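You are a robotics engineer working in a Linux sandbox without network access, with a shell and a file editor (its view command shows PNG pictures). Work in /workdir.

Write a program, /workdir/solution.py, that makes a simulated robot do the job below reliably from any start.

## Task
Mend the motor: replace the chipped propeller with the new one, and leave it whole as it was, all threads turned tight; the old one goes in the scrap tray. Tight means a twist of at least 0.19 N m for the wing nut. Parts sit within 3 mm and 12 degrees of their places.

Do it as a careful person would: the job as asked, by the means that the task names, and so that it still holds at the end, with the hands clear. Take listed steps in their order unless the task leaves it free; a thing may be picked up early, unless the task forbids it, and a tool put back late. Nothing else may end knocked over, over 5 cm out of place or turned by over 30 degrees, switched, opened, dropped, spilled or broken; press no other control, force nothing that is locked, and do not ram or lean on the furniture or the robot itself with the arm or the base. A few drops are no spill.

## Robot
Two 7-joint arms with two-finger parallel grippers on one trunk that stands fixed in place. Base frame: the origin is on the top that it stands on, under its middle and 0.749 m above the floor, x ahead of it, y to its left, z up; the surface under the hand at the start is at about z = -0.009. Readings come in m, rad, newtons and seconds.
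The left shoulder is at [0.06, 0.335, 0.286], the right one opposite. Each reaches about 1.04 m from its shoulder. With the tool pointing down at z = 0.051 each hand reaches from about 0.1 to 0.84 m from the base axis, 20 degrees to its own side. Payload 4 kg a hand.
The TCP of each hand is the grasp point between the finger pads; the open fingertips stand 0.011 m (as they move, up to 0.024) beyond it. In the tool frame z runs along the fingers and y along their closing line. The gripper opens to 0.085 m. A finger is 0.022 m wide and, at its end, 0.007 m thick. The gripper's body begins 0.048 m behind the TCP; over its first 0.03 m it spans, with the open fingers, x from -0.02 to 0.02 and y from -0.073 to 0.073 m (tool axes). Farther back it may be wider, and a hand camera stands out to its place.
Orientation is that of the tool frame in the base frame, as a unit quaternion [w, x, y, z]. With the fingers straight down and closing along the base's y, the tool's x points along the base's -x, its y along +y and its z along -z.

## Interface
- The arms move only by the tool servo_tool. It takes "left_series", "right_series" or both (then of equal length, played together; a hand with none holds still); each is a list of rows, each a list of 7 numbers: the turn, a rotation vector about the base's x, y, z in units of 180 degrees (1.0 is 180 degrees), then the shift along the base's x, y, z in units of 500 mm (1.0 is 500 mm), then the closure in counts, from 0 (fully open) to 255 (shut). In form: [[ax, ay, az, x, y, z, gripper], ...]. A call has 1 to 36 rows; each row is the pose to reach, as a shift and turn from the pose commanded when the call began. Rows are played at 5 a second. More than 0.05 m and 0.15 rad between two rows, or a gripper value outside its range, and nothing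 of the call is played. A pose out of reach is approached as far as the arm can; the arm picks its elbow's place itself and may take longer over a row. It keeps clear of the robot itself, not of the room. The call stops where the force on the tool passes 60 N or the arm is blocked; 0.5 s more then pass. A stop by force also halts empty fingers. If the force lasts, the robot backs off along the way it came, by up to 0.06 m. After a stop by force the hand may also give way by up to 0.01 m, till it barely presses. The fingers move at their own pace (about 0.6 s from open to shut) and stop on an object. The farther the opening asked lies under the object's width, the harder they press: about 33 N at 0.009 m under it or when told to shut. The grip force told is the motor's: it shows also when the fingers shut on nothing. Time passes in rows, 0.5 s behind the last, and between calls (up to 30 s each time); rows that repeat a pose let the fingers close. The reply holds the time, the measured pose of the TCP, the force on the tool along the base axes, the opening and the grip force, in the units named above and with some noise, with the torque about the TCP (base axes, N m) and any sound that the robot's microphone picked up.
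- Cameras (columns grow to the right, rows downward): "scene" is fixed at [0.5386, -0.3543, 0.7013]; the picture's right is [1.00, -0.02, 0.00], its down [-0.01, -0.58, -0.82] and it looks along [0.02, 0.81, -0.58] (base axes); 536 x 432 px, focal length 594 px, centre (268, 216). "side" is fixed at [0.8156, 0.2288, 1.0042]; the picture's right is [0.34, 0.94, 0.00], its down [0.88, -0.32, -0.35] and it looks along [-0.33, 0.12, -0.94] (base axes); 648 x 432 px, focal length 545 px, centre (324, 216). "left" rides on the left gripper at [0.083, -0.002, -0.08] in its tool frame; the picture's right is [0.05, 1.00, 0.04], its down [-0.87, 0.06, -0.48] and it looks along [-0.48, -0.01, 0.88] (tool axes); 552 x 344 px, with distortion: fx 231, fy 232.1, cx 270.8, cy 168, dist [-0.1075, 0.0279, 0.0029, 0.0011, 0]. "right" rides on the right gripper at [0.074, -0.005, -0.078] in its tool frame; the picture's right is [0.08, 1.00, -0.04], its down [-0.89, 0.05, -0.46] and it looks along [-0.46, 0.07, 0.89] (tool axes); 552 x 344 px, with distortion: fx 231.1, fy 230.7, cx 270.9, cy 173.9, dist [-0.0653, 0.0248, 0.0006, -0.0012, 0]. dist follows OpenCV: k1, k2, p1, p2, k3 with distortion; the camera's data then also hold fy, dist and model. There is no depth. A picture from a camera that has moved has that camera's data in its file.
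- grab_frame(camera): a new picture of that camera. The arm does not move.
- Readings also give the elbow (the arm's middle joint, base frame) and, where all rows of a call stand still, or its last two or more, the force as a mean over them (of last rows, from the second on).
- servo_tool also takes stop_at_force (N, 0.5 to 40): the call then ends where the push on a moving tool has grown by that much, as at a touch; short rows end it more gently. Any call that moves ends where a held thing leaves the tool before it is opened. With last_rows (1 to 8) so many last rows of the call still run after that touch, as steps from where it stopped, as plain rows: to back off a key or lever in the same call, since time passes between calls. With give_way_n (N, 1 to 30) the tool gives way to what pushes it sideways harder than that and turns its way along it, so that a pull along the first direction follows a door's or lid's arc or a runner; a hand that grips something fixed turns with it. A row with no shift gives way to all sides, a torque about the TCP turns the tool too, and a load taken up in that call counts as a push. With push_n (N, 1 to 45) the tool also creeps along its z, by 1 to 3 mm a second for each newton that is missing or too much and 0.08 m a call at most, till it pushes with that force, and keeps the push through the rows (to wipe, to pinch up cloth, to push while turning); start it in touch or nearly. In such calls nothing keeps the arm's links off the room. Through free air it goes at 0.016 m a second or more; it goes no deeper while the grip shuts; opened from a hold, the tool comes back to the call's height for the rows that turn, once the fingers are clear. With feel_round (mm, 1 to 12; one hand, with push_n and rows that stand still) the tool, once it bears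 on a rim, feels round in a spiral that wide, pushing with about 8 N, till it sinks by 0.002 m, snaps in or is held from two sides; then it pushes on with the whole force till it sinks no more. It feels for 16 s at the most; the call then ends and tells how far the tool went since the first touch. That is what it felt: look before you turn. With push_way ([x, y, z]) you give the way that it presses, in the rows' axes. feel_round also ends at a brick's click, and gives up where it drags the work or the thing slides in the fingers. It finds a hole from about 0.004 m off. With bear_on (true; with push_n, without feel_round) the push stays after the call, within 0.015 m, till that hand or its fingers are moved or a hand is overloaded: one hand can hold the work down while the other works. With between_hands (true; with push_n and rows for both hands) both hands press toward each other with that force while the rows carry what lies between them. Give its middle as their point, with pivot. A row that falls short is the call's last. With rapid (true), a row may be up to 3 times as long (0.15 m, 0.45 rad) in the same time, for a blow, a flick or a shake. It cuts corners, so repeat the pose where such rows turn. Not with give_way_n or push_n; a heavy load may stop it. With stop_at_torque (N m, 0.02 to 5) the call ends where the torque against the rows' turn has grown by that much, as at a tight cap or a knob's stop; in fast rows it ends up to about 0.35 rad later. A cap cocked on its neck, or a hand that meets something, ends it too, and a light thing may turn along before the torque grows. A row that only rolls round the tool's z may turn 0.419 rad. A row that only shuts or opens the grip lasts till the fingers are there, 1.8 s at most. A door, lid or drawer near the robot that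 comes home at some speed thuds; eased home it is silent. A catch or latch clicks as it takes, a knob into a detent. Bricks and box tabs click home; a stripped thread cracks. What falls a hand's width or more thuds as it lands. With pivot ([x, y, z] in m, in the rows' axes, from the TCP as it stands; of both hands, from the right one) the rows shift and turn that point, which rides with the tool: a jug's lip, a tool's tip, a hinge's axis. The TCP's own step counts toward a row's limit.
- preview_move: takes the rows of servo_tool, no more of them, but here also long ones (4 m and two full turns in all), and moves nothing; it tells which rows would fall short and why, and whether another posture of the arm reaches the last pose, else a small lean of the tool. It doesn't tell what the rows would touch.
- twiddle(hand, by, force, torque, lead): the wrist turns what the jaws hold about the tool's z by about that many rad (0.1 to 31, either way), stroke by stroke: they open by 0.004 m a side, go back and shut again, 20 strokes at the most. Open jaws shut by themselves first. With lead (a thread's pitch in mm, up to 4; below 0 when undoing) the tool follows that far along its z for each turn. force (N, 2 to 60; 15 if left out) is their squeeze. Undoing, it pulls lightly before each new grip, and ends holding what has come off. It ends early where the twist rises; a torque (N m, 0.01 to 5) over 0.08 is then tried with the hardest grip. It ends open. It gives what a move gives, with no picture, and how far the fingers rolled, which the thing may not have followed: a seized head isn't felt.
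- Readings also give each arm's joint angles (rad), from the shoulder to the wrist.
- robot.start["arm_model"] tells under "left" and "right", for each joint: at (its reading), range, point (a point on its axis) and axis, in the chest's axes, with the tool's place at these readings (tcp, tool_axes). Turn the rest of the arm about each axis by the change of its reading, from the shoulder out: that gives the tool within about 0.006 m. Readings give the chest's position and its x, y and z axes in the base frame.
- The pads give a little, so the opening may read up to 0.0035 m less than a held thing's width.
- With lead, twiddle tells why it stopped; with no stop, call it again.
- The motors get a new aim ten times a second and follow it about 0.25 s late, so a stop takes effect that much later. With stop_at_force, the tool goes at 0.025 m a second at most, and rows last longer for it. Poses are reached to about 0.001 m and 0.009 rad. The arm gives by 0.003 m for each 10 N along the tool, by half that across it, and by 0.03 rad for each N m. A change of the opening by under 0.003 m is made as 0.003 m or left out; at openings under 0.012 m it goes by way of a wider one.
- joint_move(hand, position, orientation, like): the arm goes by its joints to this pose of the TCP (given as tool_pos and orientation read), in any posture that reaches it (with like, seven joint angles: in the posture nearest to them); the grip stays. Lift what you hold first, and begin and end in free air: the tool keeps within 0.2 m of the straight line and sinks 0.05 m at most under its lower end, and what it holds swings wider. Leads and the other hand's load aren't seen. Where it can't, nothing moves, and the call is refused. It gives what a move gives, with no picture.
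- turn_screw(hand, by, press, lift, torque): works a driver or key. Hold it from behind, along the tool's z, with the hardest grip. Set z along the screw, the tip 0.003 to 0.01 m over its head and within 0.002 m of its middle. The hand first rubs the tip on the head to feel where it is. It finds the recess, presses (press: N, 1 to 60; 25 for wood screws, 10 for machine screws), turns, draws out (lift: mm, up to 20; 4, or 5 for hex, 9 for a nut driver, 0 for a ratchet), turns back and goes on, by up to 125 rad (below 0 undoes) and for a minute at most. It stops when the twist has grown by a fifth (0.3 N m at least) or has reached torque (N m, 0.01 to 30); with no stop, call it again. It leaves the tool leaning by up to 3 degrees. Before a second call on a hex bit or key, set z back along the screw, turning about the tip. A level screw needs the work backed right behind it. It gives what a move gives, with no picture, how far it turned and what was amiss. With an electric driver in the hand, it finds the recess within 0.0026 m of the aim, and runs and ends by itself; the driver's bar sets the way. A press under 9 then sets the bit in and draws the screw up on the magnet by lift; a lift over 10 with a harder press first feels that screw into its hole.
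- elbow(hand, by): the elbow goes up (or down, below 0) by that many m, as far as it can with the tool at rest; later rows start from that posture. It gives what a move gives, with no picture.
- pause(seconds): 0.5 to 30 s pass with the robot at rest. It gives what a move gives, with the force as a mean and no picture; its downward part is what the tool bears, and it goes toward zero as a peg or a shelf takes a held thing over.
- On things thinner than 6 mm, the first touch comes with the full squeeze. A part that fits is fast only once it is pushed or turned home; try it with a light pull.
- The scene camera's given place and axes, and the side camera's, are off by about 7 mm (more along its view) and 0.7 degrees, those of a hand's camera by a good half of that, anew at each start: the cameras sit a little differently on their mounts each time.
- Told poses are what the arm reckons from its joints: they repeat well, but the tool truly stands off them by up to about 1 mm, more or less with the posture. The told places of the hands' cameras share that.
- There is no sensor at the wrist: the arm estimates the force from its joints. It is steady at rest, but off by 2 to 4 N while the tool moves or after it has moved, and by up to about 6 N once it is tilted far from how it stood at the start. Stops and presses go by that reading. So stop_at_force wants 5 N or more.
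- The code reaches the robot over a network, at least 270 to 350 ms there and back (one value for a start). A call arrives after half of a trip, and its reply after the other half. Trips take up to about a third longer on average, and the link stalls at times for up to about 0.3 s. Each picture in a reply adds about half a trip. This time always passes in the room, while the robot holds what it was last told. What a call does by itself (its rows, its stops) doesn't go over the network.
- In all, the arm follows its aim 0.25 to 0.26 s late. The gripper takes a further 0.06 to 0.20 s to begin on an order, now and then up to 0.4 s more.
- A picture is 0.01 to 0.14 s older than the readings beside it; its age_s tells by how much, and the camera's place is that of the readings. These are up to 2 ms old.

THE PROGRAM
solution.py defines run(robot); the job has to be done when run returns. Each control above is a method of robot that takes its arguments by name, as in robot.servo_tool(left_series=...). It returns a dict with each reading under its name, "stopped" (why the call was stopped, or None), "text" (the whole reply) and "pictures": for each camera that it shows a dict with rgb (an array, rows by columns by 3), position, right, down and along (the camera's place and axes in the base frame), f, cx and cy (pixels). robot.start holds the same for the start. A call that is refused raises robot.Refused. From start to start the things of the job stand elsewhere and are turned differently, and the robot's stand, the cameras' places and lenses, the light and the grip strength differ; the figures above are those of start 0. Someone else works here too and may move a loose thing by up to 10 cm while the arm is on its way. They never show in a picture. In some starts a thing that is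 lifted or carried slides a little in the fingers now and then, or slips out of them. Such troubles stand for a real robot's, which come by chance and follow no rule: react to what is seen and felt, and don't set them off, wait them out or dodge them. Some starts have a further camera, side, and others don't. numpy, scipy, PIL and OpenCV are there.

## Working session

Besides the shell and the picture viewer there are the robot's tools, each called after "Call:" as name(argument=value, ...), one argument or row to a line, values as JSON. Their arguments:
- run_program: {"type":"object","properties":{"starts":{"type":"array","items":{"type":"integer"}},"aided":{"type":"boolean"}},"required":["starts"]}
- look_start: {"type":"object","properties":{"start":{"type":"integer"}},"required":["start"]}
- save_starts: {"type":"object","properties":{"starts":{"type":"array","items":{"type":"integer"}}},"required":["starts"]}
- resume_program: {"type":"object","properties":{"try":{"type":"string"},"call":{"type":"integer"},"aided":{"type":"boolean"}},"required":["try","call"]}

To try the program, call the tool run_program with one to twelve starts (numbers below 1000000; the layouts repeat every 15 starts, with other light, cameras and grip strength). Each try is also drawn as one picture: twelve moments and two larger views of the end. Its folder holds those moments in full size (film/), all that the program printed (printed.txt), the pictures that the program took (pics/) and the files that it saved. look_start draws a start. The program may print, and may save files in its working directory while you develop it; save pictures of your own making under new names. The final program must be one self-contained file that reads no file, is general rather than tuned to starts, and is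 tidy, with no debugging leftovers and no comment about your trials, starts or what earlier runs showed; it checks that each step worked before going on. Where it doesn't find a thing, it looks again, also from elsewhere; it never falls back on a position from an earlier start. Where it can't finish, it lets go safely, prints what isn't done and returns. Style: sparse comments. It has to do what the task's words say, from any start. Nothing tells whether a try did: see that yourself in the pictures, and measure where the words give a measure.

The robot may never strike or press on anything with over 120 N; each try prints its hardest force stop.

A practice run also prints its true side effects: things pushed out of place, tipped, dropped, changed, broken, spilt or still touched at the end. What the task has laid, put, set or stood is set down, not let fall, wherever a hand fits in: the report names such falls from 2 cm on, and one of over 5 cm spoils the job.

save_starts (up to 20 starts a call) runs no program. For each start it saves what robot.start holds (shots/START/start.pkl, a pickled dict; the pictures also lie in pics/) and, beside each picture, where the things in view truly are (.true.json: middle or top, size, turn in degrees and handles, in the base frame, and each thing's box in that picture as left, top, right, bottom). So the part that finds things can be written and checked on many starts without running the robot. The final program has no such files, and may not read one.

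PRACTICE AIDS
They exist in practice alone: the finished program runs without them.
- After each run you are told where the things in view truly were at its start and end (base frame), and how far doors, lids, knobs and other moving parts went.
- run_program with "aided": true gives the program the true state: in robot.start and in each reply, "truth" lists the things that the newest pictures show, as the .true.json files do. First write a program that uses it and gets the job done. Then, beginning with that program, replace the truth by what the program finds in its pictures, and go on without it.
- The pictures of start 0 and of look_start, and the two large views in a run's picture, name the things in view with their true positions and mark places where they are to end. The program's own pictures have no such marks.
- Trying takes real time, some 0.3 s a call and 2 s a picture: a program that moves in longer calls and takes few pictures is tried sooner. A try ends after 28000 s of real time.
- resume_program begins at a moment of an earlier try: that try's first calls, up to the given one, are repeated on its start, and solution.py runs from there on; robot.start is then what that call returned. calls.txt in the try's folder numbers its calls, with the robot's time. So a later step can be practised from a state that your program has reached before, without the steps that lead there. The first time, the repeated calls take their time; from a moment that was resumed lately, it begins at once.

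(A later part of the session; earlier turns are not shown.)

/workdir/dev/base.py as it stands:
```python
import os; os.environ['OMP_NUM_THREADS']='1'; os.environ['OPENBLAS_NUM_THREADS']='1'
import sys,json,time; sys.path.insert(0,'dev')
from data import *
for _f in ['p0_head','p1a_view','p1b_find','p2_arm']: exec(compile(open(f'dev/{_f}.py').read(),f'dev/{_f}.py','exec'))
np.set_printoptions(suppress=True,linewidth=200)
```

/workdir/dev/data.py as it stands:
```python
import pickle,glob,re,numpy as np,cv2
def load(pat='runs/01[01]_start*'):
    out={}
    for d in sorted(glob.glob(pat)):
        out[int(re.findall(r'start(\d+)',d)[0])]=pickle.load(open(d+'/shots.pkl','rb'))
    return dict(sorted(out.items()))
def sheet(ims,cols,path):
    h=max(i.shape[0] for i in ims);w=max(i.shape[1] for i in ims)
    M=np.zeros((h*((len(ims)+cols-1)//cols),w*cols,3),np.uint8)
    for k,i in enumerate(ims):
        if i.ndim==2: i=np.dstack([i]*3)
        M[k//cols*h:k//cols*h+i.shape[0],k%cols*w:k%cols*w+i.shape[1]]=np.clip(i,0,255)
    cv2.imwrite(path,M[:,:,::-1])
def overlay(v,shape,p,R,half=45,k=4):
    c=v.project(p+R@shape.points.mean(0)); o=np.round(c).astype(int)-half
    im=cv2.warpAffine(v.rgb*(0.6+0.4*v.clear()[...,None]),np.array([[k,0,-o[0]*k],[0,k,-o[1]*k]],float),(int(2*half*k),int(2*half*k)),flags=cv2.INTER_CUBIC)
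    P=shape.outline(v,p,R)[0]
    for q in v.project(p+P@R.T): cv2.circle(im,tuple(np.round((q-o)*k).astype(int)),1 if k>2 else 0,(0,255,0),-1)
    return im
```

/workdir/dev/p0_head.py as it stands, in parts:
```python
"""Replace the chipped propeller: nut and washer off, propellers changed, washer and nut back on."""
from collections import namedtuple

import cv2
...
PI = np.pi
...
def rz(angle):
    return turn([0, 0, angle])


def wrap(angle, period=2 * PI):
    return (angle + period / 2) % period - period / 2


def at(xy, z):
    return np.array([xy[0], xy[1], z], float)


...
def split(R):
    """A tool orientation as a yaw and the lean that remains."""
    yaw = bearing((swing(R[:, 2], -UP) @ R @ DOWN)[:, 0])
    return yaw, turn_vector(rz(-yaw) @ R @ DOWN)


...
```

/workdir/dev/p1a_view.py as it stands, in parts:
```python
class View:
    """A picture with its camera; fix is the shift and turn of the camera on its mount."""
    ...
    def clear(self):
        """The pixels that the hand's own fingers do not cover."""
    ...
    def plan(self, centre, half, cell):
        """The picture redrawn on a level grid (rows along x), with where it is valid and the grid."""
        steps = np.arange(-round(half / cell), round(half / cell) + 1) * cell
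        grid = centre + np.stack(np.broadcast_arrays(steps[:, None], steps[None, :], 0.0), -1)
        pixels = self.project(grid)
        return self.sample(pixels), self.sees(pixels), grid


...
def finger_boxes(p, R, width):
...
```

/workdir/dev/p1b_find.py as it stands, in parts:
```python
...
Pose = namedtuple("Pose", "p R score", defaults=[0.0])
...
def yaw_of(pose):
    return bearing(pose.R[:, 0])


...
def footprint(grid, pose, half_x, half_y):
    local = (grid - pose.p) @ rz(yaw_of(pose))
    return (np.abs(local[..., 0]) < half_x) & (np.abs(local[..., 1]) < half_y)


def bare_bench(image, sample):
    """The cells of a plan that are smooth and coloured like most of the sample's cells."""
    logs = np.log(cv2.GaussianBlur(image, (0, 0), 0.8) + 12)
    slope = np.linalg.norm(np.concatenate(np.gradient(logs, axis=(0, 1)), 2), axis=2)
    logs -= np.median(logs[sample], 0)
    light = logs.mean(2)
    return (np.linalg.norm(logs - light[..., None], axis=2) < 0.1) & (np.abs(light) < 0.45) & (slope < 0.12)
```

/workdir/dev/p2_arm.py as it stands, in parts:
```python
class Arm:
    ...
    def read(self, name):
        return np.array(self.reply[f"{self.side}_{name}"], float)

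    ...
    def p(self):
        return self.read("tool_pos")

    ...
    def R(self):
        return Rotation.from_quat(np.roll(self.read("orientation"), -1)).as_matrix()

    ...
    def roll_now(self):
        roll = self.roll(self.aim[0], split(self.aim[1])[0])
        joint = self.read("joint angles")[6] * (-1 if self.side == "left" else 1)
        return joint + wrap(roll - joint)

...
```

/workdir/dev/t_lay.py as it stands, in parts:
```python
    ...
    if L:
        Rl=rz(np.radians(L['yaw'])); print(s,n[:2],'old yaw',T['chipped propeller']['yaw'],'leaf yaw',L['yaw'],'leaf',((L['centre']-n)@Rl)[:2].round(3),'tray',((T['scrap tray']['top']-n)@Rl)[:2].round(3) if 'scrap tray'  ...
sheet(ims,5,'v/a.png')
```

View /workdir/v/a.png

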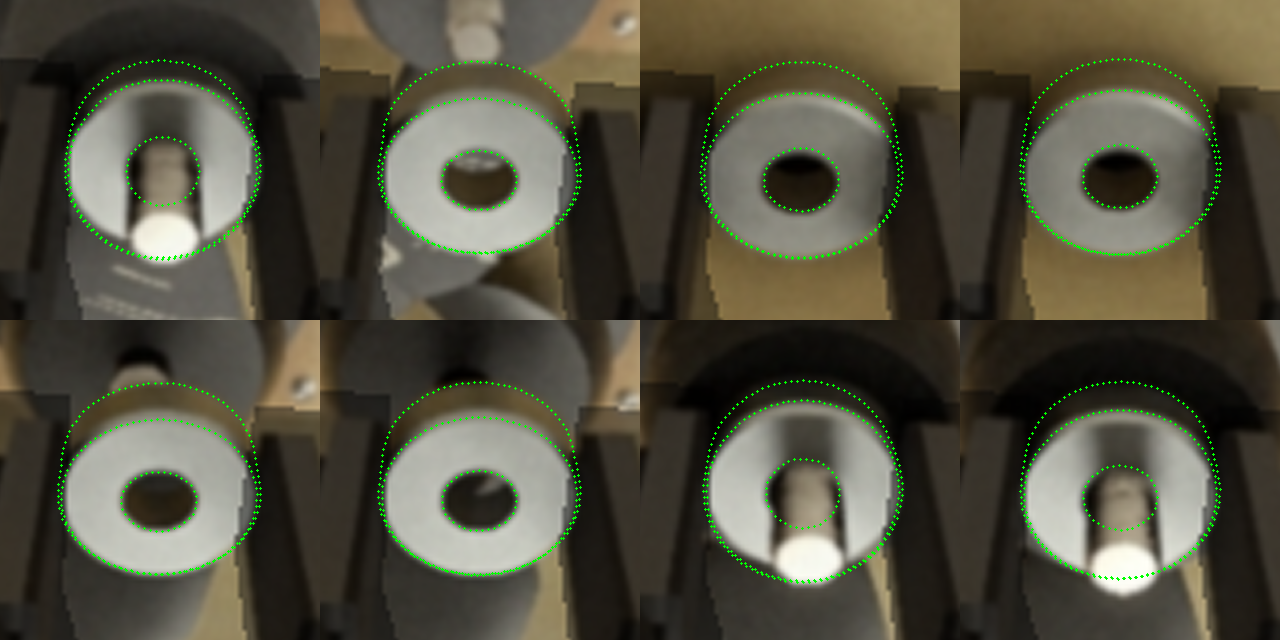

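```bash
cd /workdir; sed -i "s/T\['scrap tray'\]\['top'\]/(T['scrap tray'].get('top') or T['scrap tray']['centre'])/" dev/t_lay.py; python3 dev/t_lay.py
```

```text
0 [0.505 0.412] old yaw 46.0 leaf yaw 47.0 leaf [0.122 0.258] tray [ 0.206 -0.005] new [-0.15   0.029]
1 [0.444 0.307] old yaw 44.0 leaf yaw 49.0 leaf [0.09  0.326] tray [ 0.196 -0.038] new [-0.215  0.02 ]
2 [0.467 0.462] old yaw 50.0 leaf yaw 56.0 leaf [0.063 0.334] tray [ 0.175 -0.012] new [-0.204  0.116]
3 [0.5  0.37] old yaw 44.0 leaf yaw 31.0 leaf [0.027 0.317] tray [0.177 0.059] new [-0.229  0.044]
4 [0.531 0.378] old yaw 43.0 leaf yaw 45.0 leaf [0.096 0.327] tray [ 0.18  -0.013] new [-0.195 -0.12 ]
5 [0.467 0.446] old yaw 52.0 leaf yaw 38.0 leaf [-0.075  0.288] tray [0.192 0.038] new [-0.171 -0.147]
7 [0.468 0.384] old yaw 47.0 leaf yaw 57.0 leaf [0.125 0.264] tray [ 0.206 -0.006] new [-0.151 -0.127]
8 [0.499 0.415] old yaw 48.0 leaf yaw 54.0 leaf [-0.032  0.334] tray [ 0.179 -0.003] new [-0.259  0.01 ]
9 [0.437 0.33 ] old yaw 47.0 leaf yaw 30.0 leaf [-0.045  0.339] tray [0.181 0.08 ] new [-0.231 -0.019]
10 [0.484 0.414] old yaw 49.0 leaf yaw 52.0 leaf [0.141 0.268] tray [ 0.179 -0.013] new [-0.199  0.139]
11 [ 0.23  -0.372] old yaw -84.0 leaf yaw -80.0 leaf [-0.074  0.304] tray [0.198 0.011] new [-0.258 -0.028]
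12 [0.429 0.416] old yaw 51.0 leaf yaw 49.0 leaf [0.005 0.341] tray [0.205 0.02 ] new [-0.219 -0.005]
13 [0.512 0.374] old yaw 45.0 leaf yaw 50.0 leaf [0.014 0.277] tray [ 0.177 -0.019] new [-0.183  0.058]
14 [0.523 0.398] old yaw 44.0 leaf yaw 35.0 leaf [-0.084  0.29 ] tray [0.202 0.043] new [-0.27  -0.005]
```

View /workdir/v/a.png

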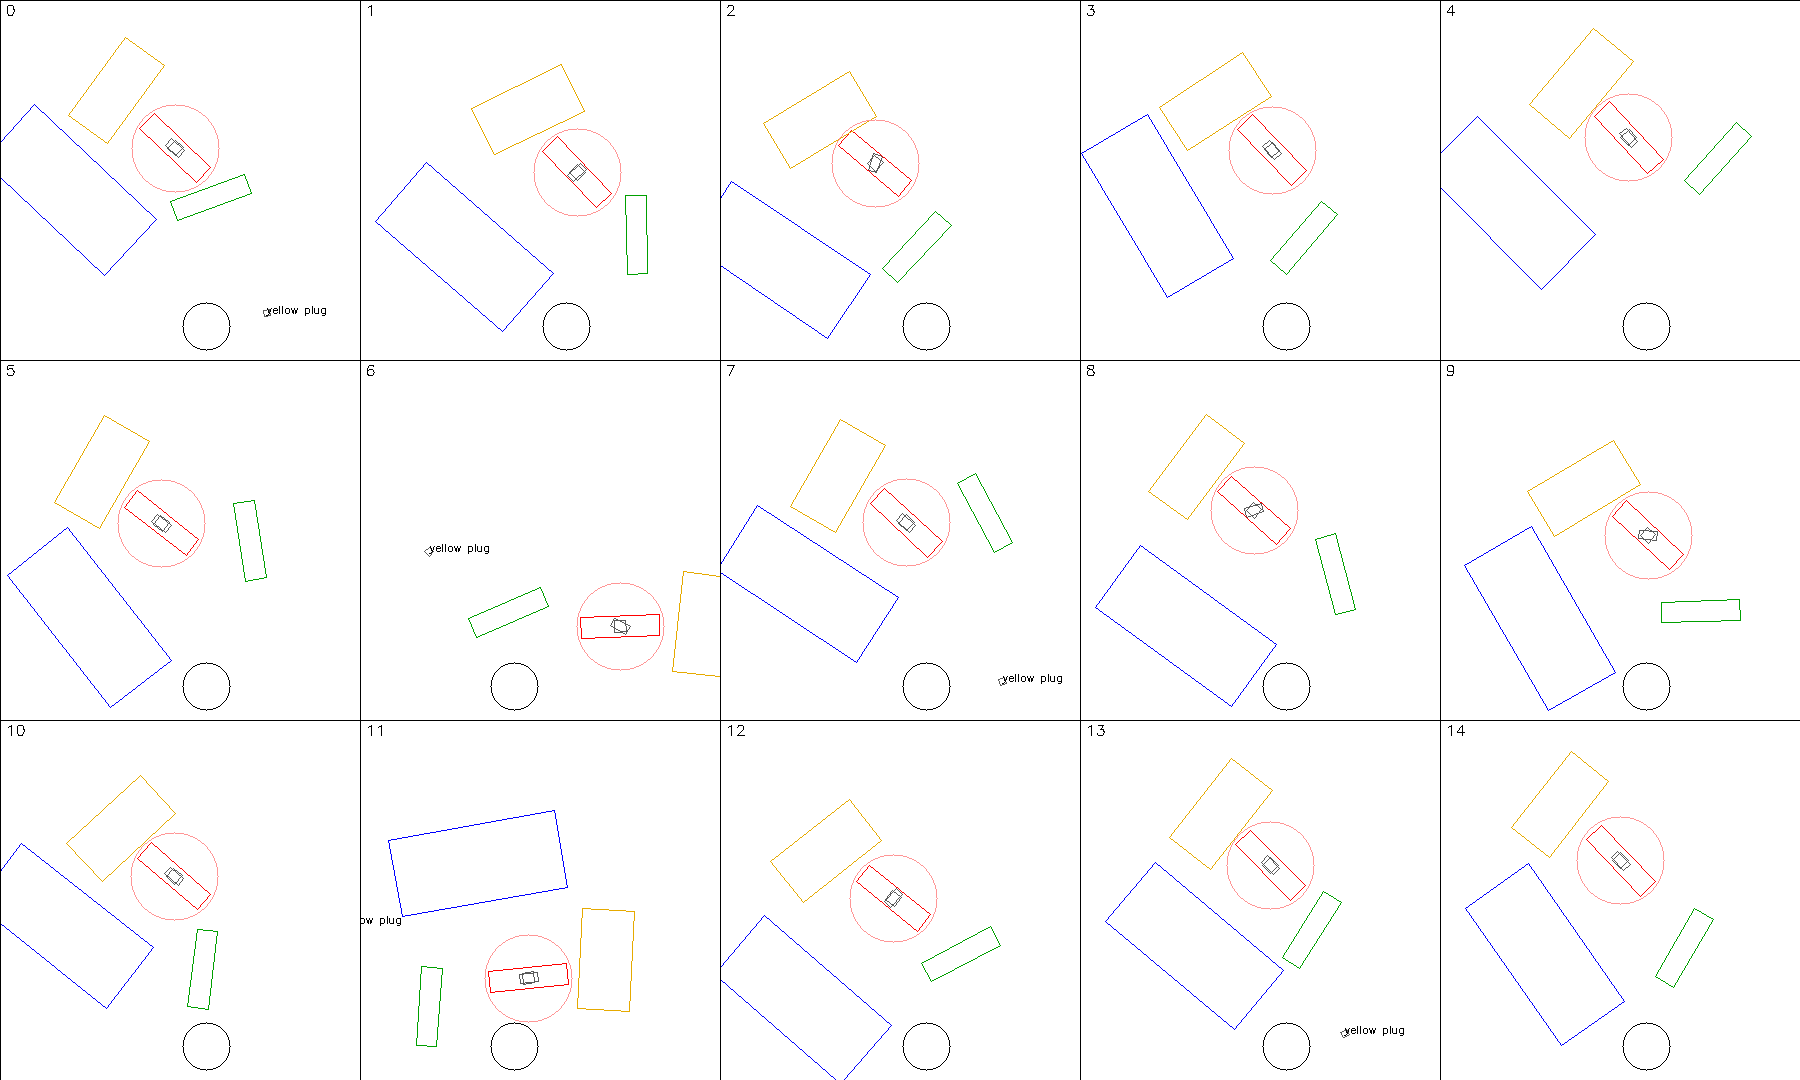

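```bash
cd /workdir; grep -v "^    " runs/006_start0/printed.txt | cut -c1-420 | tail -12; echo; for r in 007 008 009; do tail -5 runs/${r}_start0/printed.txt | cut -c1-300; done; df -h . | tail -1; python3 - <<'E'
import pickle
s=pickle.load(open('shots/0/start.pkl','rb'))
print(s['arm_model']['left']['range']); print(s.keys())
E
```

```text
pause t=321.0 p [0.505  0.4117 0.0917] yaw -133.8 z [0.0018 0.0008] F [-0.1  0.1  1.1] M [ 0.1  -0.08  0.2 ] open 0.052 gf 32.7 j7 -0.449 stop None
shut t=332.1 p [0.4799 0.2416 0.018 ] yaw 179.9 z [ 0. -0.] F [0.1 0.5 2.1] M [0.05 0.15 0.28] open 0.028 gf 32.4 j7 -0.183 stop None
above t=338.2 p [0.5075 0.4111 0.1507] yaw -133.7 z [ 0.0008 -0.0018] F [-1.  -1.3  2. ] M [ 0.44 -0.15  0.27] open 0.028 gf 32.5 j7 -0.482 stop None
touch t=341.0 p [0.5075 0.4115 0.1439] yaw -133.8 z [ 0.0008 -0.0018] F [-0.7  0.   2. ] M [0.11 0.1  0.35] open 0.028 gf 33.1 j7 -0.478 stop stopped in row 7 (left hand): the force on the tool changed by as much as was asked; the commanded pose now li
feel t=347.1 p [0.504  0.4121 0.1219] yaw -133.8 z [0.0018 0.0008] F [-0.3 -0.3  2.5] M [ 0.09 -0.12  0.33] open 0.028 gf 32.0 j7 -0.466 stop stopped in row 3 (left hand): it sank and bears again, or is held from two sides; the commanded pose is now th
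touch t=349.1 p [0.5043 0.4121 0.1219] yaw -133.8 z [ 0.0045 -0.0003] F [-1.   0.6  2.3] M [-0.03 -0.3   0.27] open 0.028 gf 32.9 j7 -0.466 stop stopped in row 3 (left hand): the force on the tool changed by as much as was asked; the commanded pose now li
shut t=360.6 p [0.4203 0.1997 0.0209] yaw -179.8 z [-0.002  0.002] F [-0.6  1.2  2.1] M [ 0.04 -0.07  0.24] open 0.044 gf 32.5 j7 -0.356 stop None
above t=368.0 p [0.5046 0.4124 0.1556] yaw -133.8 z [-0.0018 -0.0008] F [ 0.3 -1.6  1.8] M [0.34 0.1  0.27] open 0.044 gf 33.5 j7 -0.482 stop None
touch t=370.8 p [0.5054 0.4123 0.1464] yaw -133.8 z [-0.0018 -0.0008] F [-0.3  0.1  0. ] M [0.13 0.05 0.39] open 0.044 gf 32.9 j7 -0.478 stop stopped in row 7 (left hand): the force on the tool changed by as much as was asked; the commanded pose now li
tw t=436.9 p [0.505  0.4112 0.144 ] yaw -23.9 z [0.0044 0.0113] F [ 0.4 -1.  -0.4] M [0.2  0.12 0.13] open 0.0648 gf 0.1 j7 3.058 stop None
tw t=498.6 p [0.5046 0.4116 0.1421] yaw -24.1 z [0.0021 0.0098] F [ 0.6 -0.6  0.3] M [0.32 0.3  0.21] open 0.0648 gf 0.1 j7 3.053 stop None
tw t=571.1 p [0.5044 0.4117 0.1362] yaw 39.9 z [ 0.0096 -0.0029] F [-0.5 -0.5  0.7] M [ 0.01 -0.08  0.34] open 0.0212 gf 32.4 j7 2.124 stop the grip shut on nothing

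40 158.2 71.0 [ 0.38 -0.01  0.29] [-0.2 -0.5 -2.9] 0.044 [ 0.099  0.552  0.419  1.763 -0.279  0.885  0.822] [] 46.0
41 153.2 66.0 [0.17 0.18 0.3 ] [ 0.8  0.  -3.5] 0.044 [ 0.084  0.548  0.394  1.763 -0.262  0.881  0.894] [] 46.0
42 148.0 61.0 [0.23 0.1  0.21] [-0.5  0.2 -3.2] 0.044 [ 0.066  0.546  0.368  1.761 -0.244  0.878  0.969] [] 46.0
43 143.4 56.0 [0.05 0.17 0.21] [-0.3 -0.1 -2.5] 0.044 [ 0.051  0.545  0.344  1.761 -0.229  0.876  1.035] [] 46.0
44 138.3 51.0 [0.06 0.04 0.1 ] [ 0.5  0.9 -1.6] 0.044 [ 0.033  0.541  0.319  1.759 -0.211  0.873  1.108] [] 46.0
10 145.2 63.0 0.83 1.3 0.0444 0.749 [] 46.0
11 136.4 63.0 0.54 -0.2 0.044 0.876 [] 46.0
12 128.3 63.0 0.49 0.5 0.0424 0.993 [] 46.0
13 120.1 63.0 0.25 1.5 0.0404 1.114 [] 46.0
14 111.8 70.0 0.13 -0.5 0.028 1.236 [] 46.0
15.7 63.0 twist 1.08 0.07 0.0296 32.6 []
11.7 63.0 twist 0.97 0.32 0.0312 33.1 []
11.4 63.0 twist 0.92 0.25 0.03 32.2 []
7.1 63.0 twist 1.00 0.15 0.0308 32.6 []
3.4 63.0 twist 0.89 0.15 0.0312 33.1 []
/dev/vda        252G  1.9G   80G   3% /
[[-3.05433, 3.05433], [-2.19911, 2.19911], [-3.05433, 3.05433], [0.03491, 2.53073], [-3.05433, 3.05433], [-2.04204, 2.04204], [-3.05433, 3.05433]]
dict_keys(['stopped', 'text', 'time', 'left_tool_pos', 'left_orientation', 'left_force', 'left_moment', 'left_opening', 'left_grip_force', 'left_joint angles', 'left_elbow', 'right_tool_pos', 'right_orientation', 'right_force', 'right_moment', 'right_opening', 'right_grip_force', 'right_joint angles', 'right_elbow', 'chest position', 'chest axes', 'pictures', 'arm_model'])
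```

```bash
cd /workdir; cat > dev/dbg.py <<'E'
import pickle
np.set_printoptions(suppress=True,linewidth=250)
_log=open('log.txt','w'); _shots=[]; _truth={}
def log(*a): print(*a,file=_log,flush=True)
def show(a,tag):
    y,l=split(a.R)
    log('  ',tag,'t=%.1f'%a.reply['time'],'p',a.p,'err',((a.p-a.aim[0])*1000).round(1),'yaw %.1f roll %.2f'%(np.degrees(y),a.roll_now()),'lean',np.degrees(l[:2]).round(1),'F',a.read('force'),'Mz',a.read('moment')[2],'open',a.opening,str(a.reply['stopped'] or '')[:130],
      [l[:200] for l in a.reply['text'].split('\n') if not l.startswith(('left_','right_','chest','time','left joints','right joints','stopped'))] or '')
def shot(job,g):
    a=job.arm
    _truth.clear(); _truth.update({t['name']:t for t in g.get('truth') or []})
    _shots.append(dict(side=a.side,p=a.p,R=a.R,opening=a.opening,fix=job.fix,truth=g.get('truth'),bench=getattr(job,'bench',None),shaft=getattr(job,'shaft',None),time=a.reply['time']))
    pickle.dump(_shots,open('meta.pkl','wb'))
def saw(tag,name,f):
    if f is None: return log(tag,name,'#%d'%(len(_shots)-1),'None')
    t=_truth.get({'washer':'zinc anode washer'}.get(name,name))
    e='' if not t else 'ERR %s yaw %.1f tilt %s'%(((f.p-(t.get('centre') or t['top']))*1e3).round(1),np.degrees(wrap(yaw_of(f)-np.radians(t['yaw'] or 0),PI)),t.get('tilt'))
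    log(tag,name,'#%d'%(len(_shots)-1),f.p.round(4),'yaw %.1f tilt %.1f score %.2f'%(np.degrees(yaw_of(f)),np.degrees(np.arccos(np.clip(f.R[2,2],-1,1))),f.score),e)


E
python3 - <<'E'
s=open('/workdir/dev/p1b_find.py').read()
i=s.index('def bare_bench')
s=s[:i]+'''def bare_bench(image, sample):
    """The cells of a plan that are smooth and coloured like most of the sample's cells."""
    logs = np.log(cv2.GaussianBlur(image, (0, 0), 0.8) + 12)
    slope = np.linalg.norm(np.concatenate(np.gradient(logs, axis=(0, 1)), 2), axis=2)
    usual = np.median(logs[sample], 0)
    light = np.mean(logs - usual, 2)
    hue = np.linalg.norm(logs - usual - light[..., None], axis=2)
    return (hue < 0.08 + 0.35 * np.std(usual)) & (np.abs(light) < 0.5) & (slope < 0.12)


'''
open('/workdir/dev/p1b_find.py','w').write(s)
s=open('/workdir/dev/p0_head.py').read()
s=s.replace("from collections import namedtuple\n","from collections import namedtuple\n")
open('/workdir/dev/p0_head.py','w').write(s)
E
cat > dev/t_free.py <<'E'
from base import *
D=load(); ims=[]; C=pickle.load(open('dev/cal.pkl','rb'))
for s,d in D.items():
    T={t['name']:t for sh in d['shots'] for t in sh.get('truth') or [] if 'centre' in t}
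    P=lambda n:Pose(np.array(T[n]['centre']),rz(np.radians(T[n]['yaw'])))
    vs=[View(x['pic'],C[s],fingers=finger_boxes(x['p'],x['R'],x['opening'])) for x in d['shots'] if x['tag']=='view'][:3]
    old,new=P('chipped propeller'),P('new propeller'); z0=old.p[2]-0.087
    plans=[v.plan(at(old.p,z0),0.45,0.005) for v in vs]; grid=plans[0][2]
    sample=footprint(grid,new,0.12,0.08); free=np.zeros_like(sample); blocked=free.copy()
    for im,valid,_ in sorted(plans,key=lambda pl:-np.sum(pl[1]&sample)):
        if np.sum(valid&sample)>50:
            bare=bare_bench(im,valid&sample); free|=valid&bare; blocked|=valid&~bare; sample=free&~blocked
    free&=~blocked
    base=np.zeros_like(plans[0][0])
    for im,valid,_ in plans: base[valid]=im[valid]
    base[...,1]+=60*free; ims.append(base)
sheet(ims,8,'v/a.png')
E
python3 dev/t_free.py
```

```text
(no output)
```

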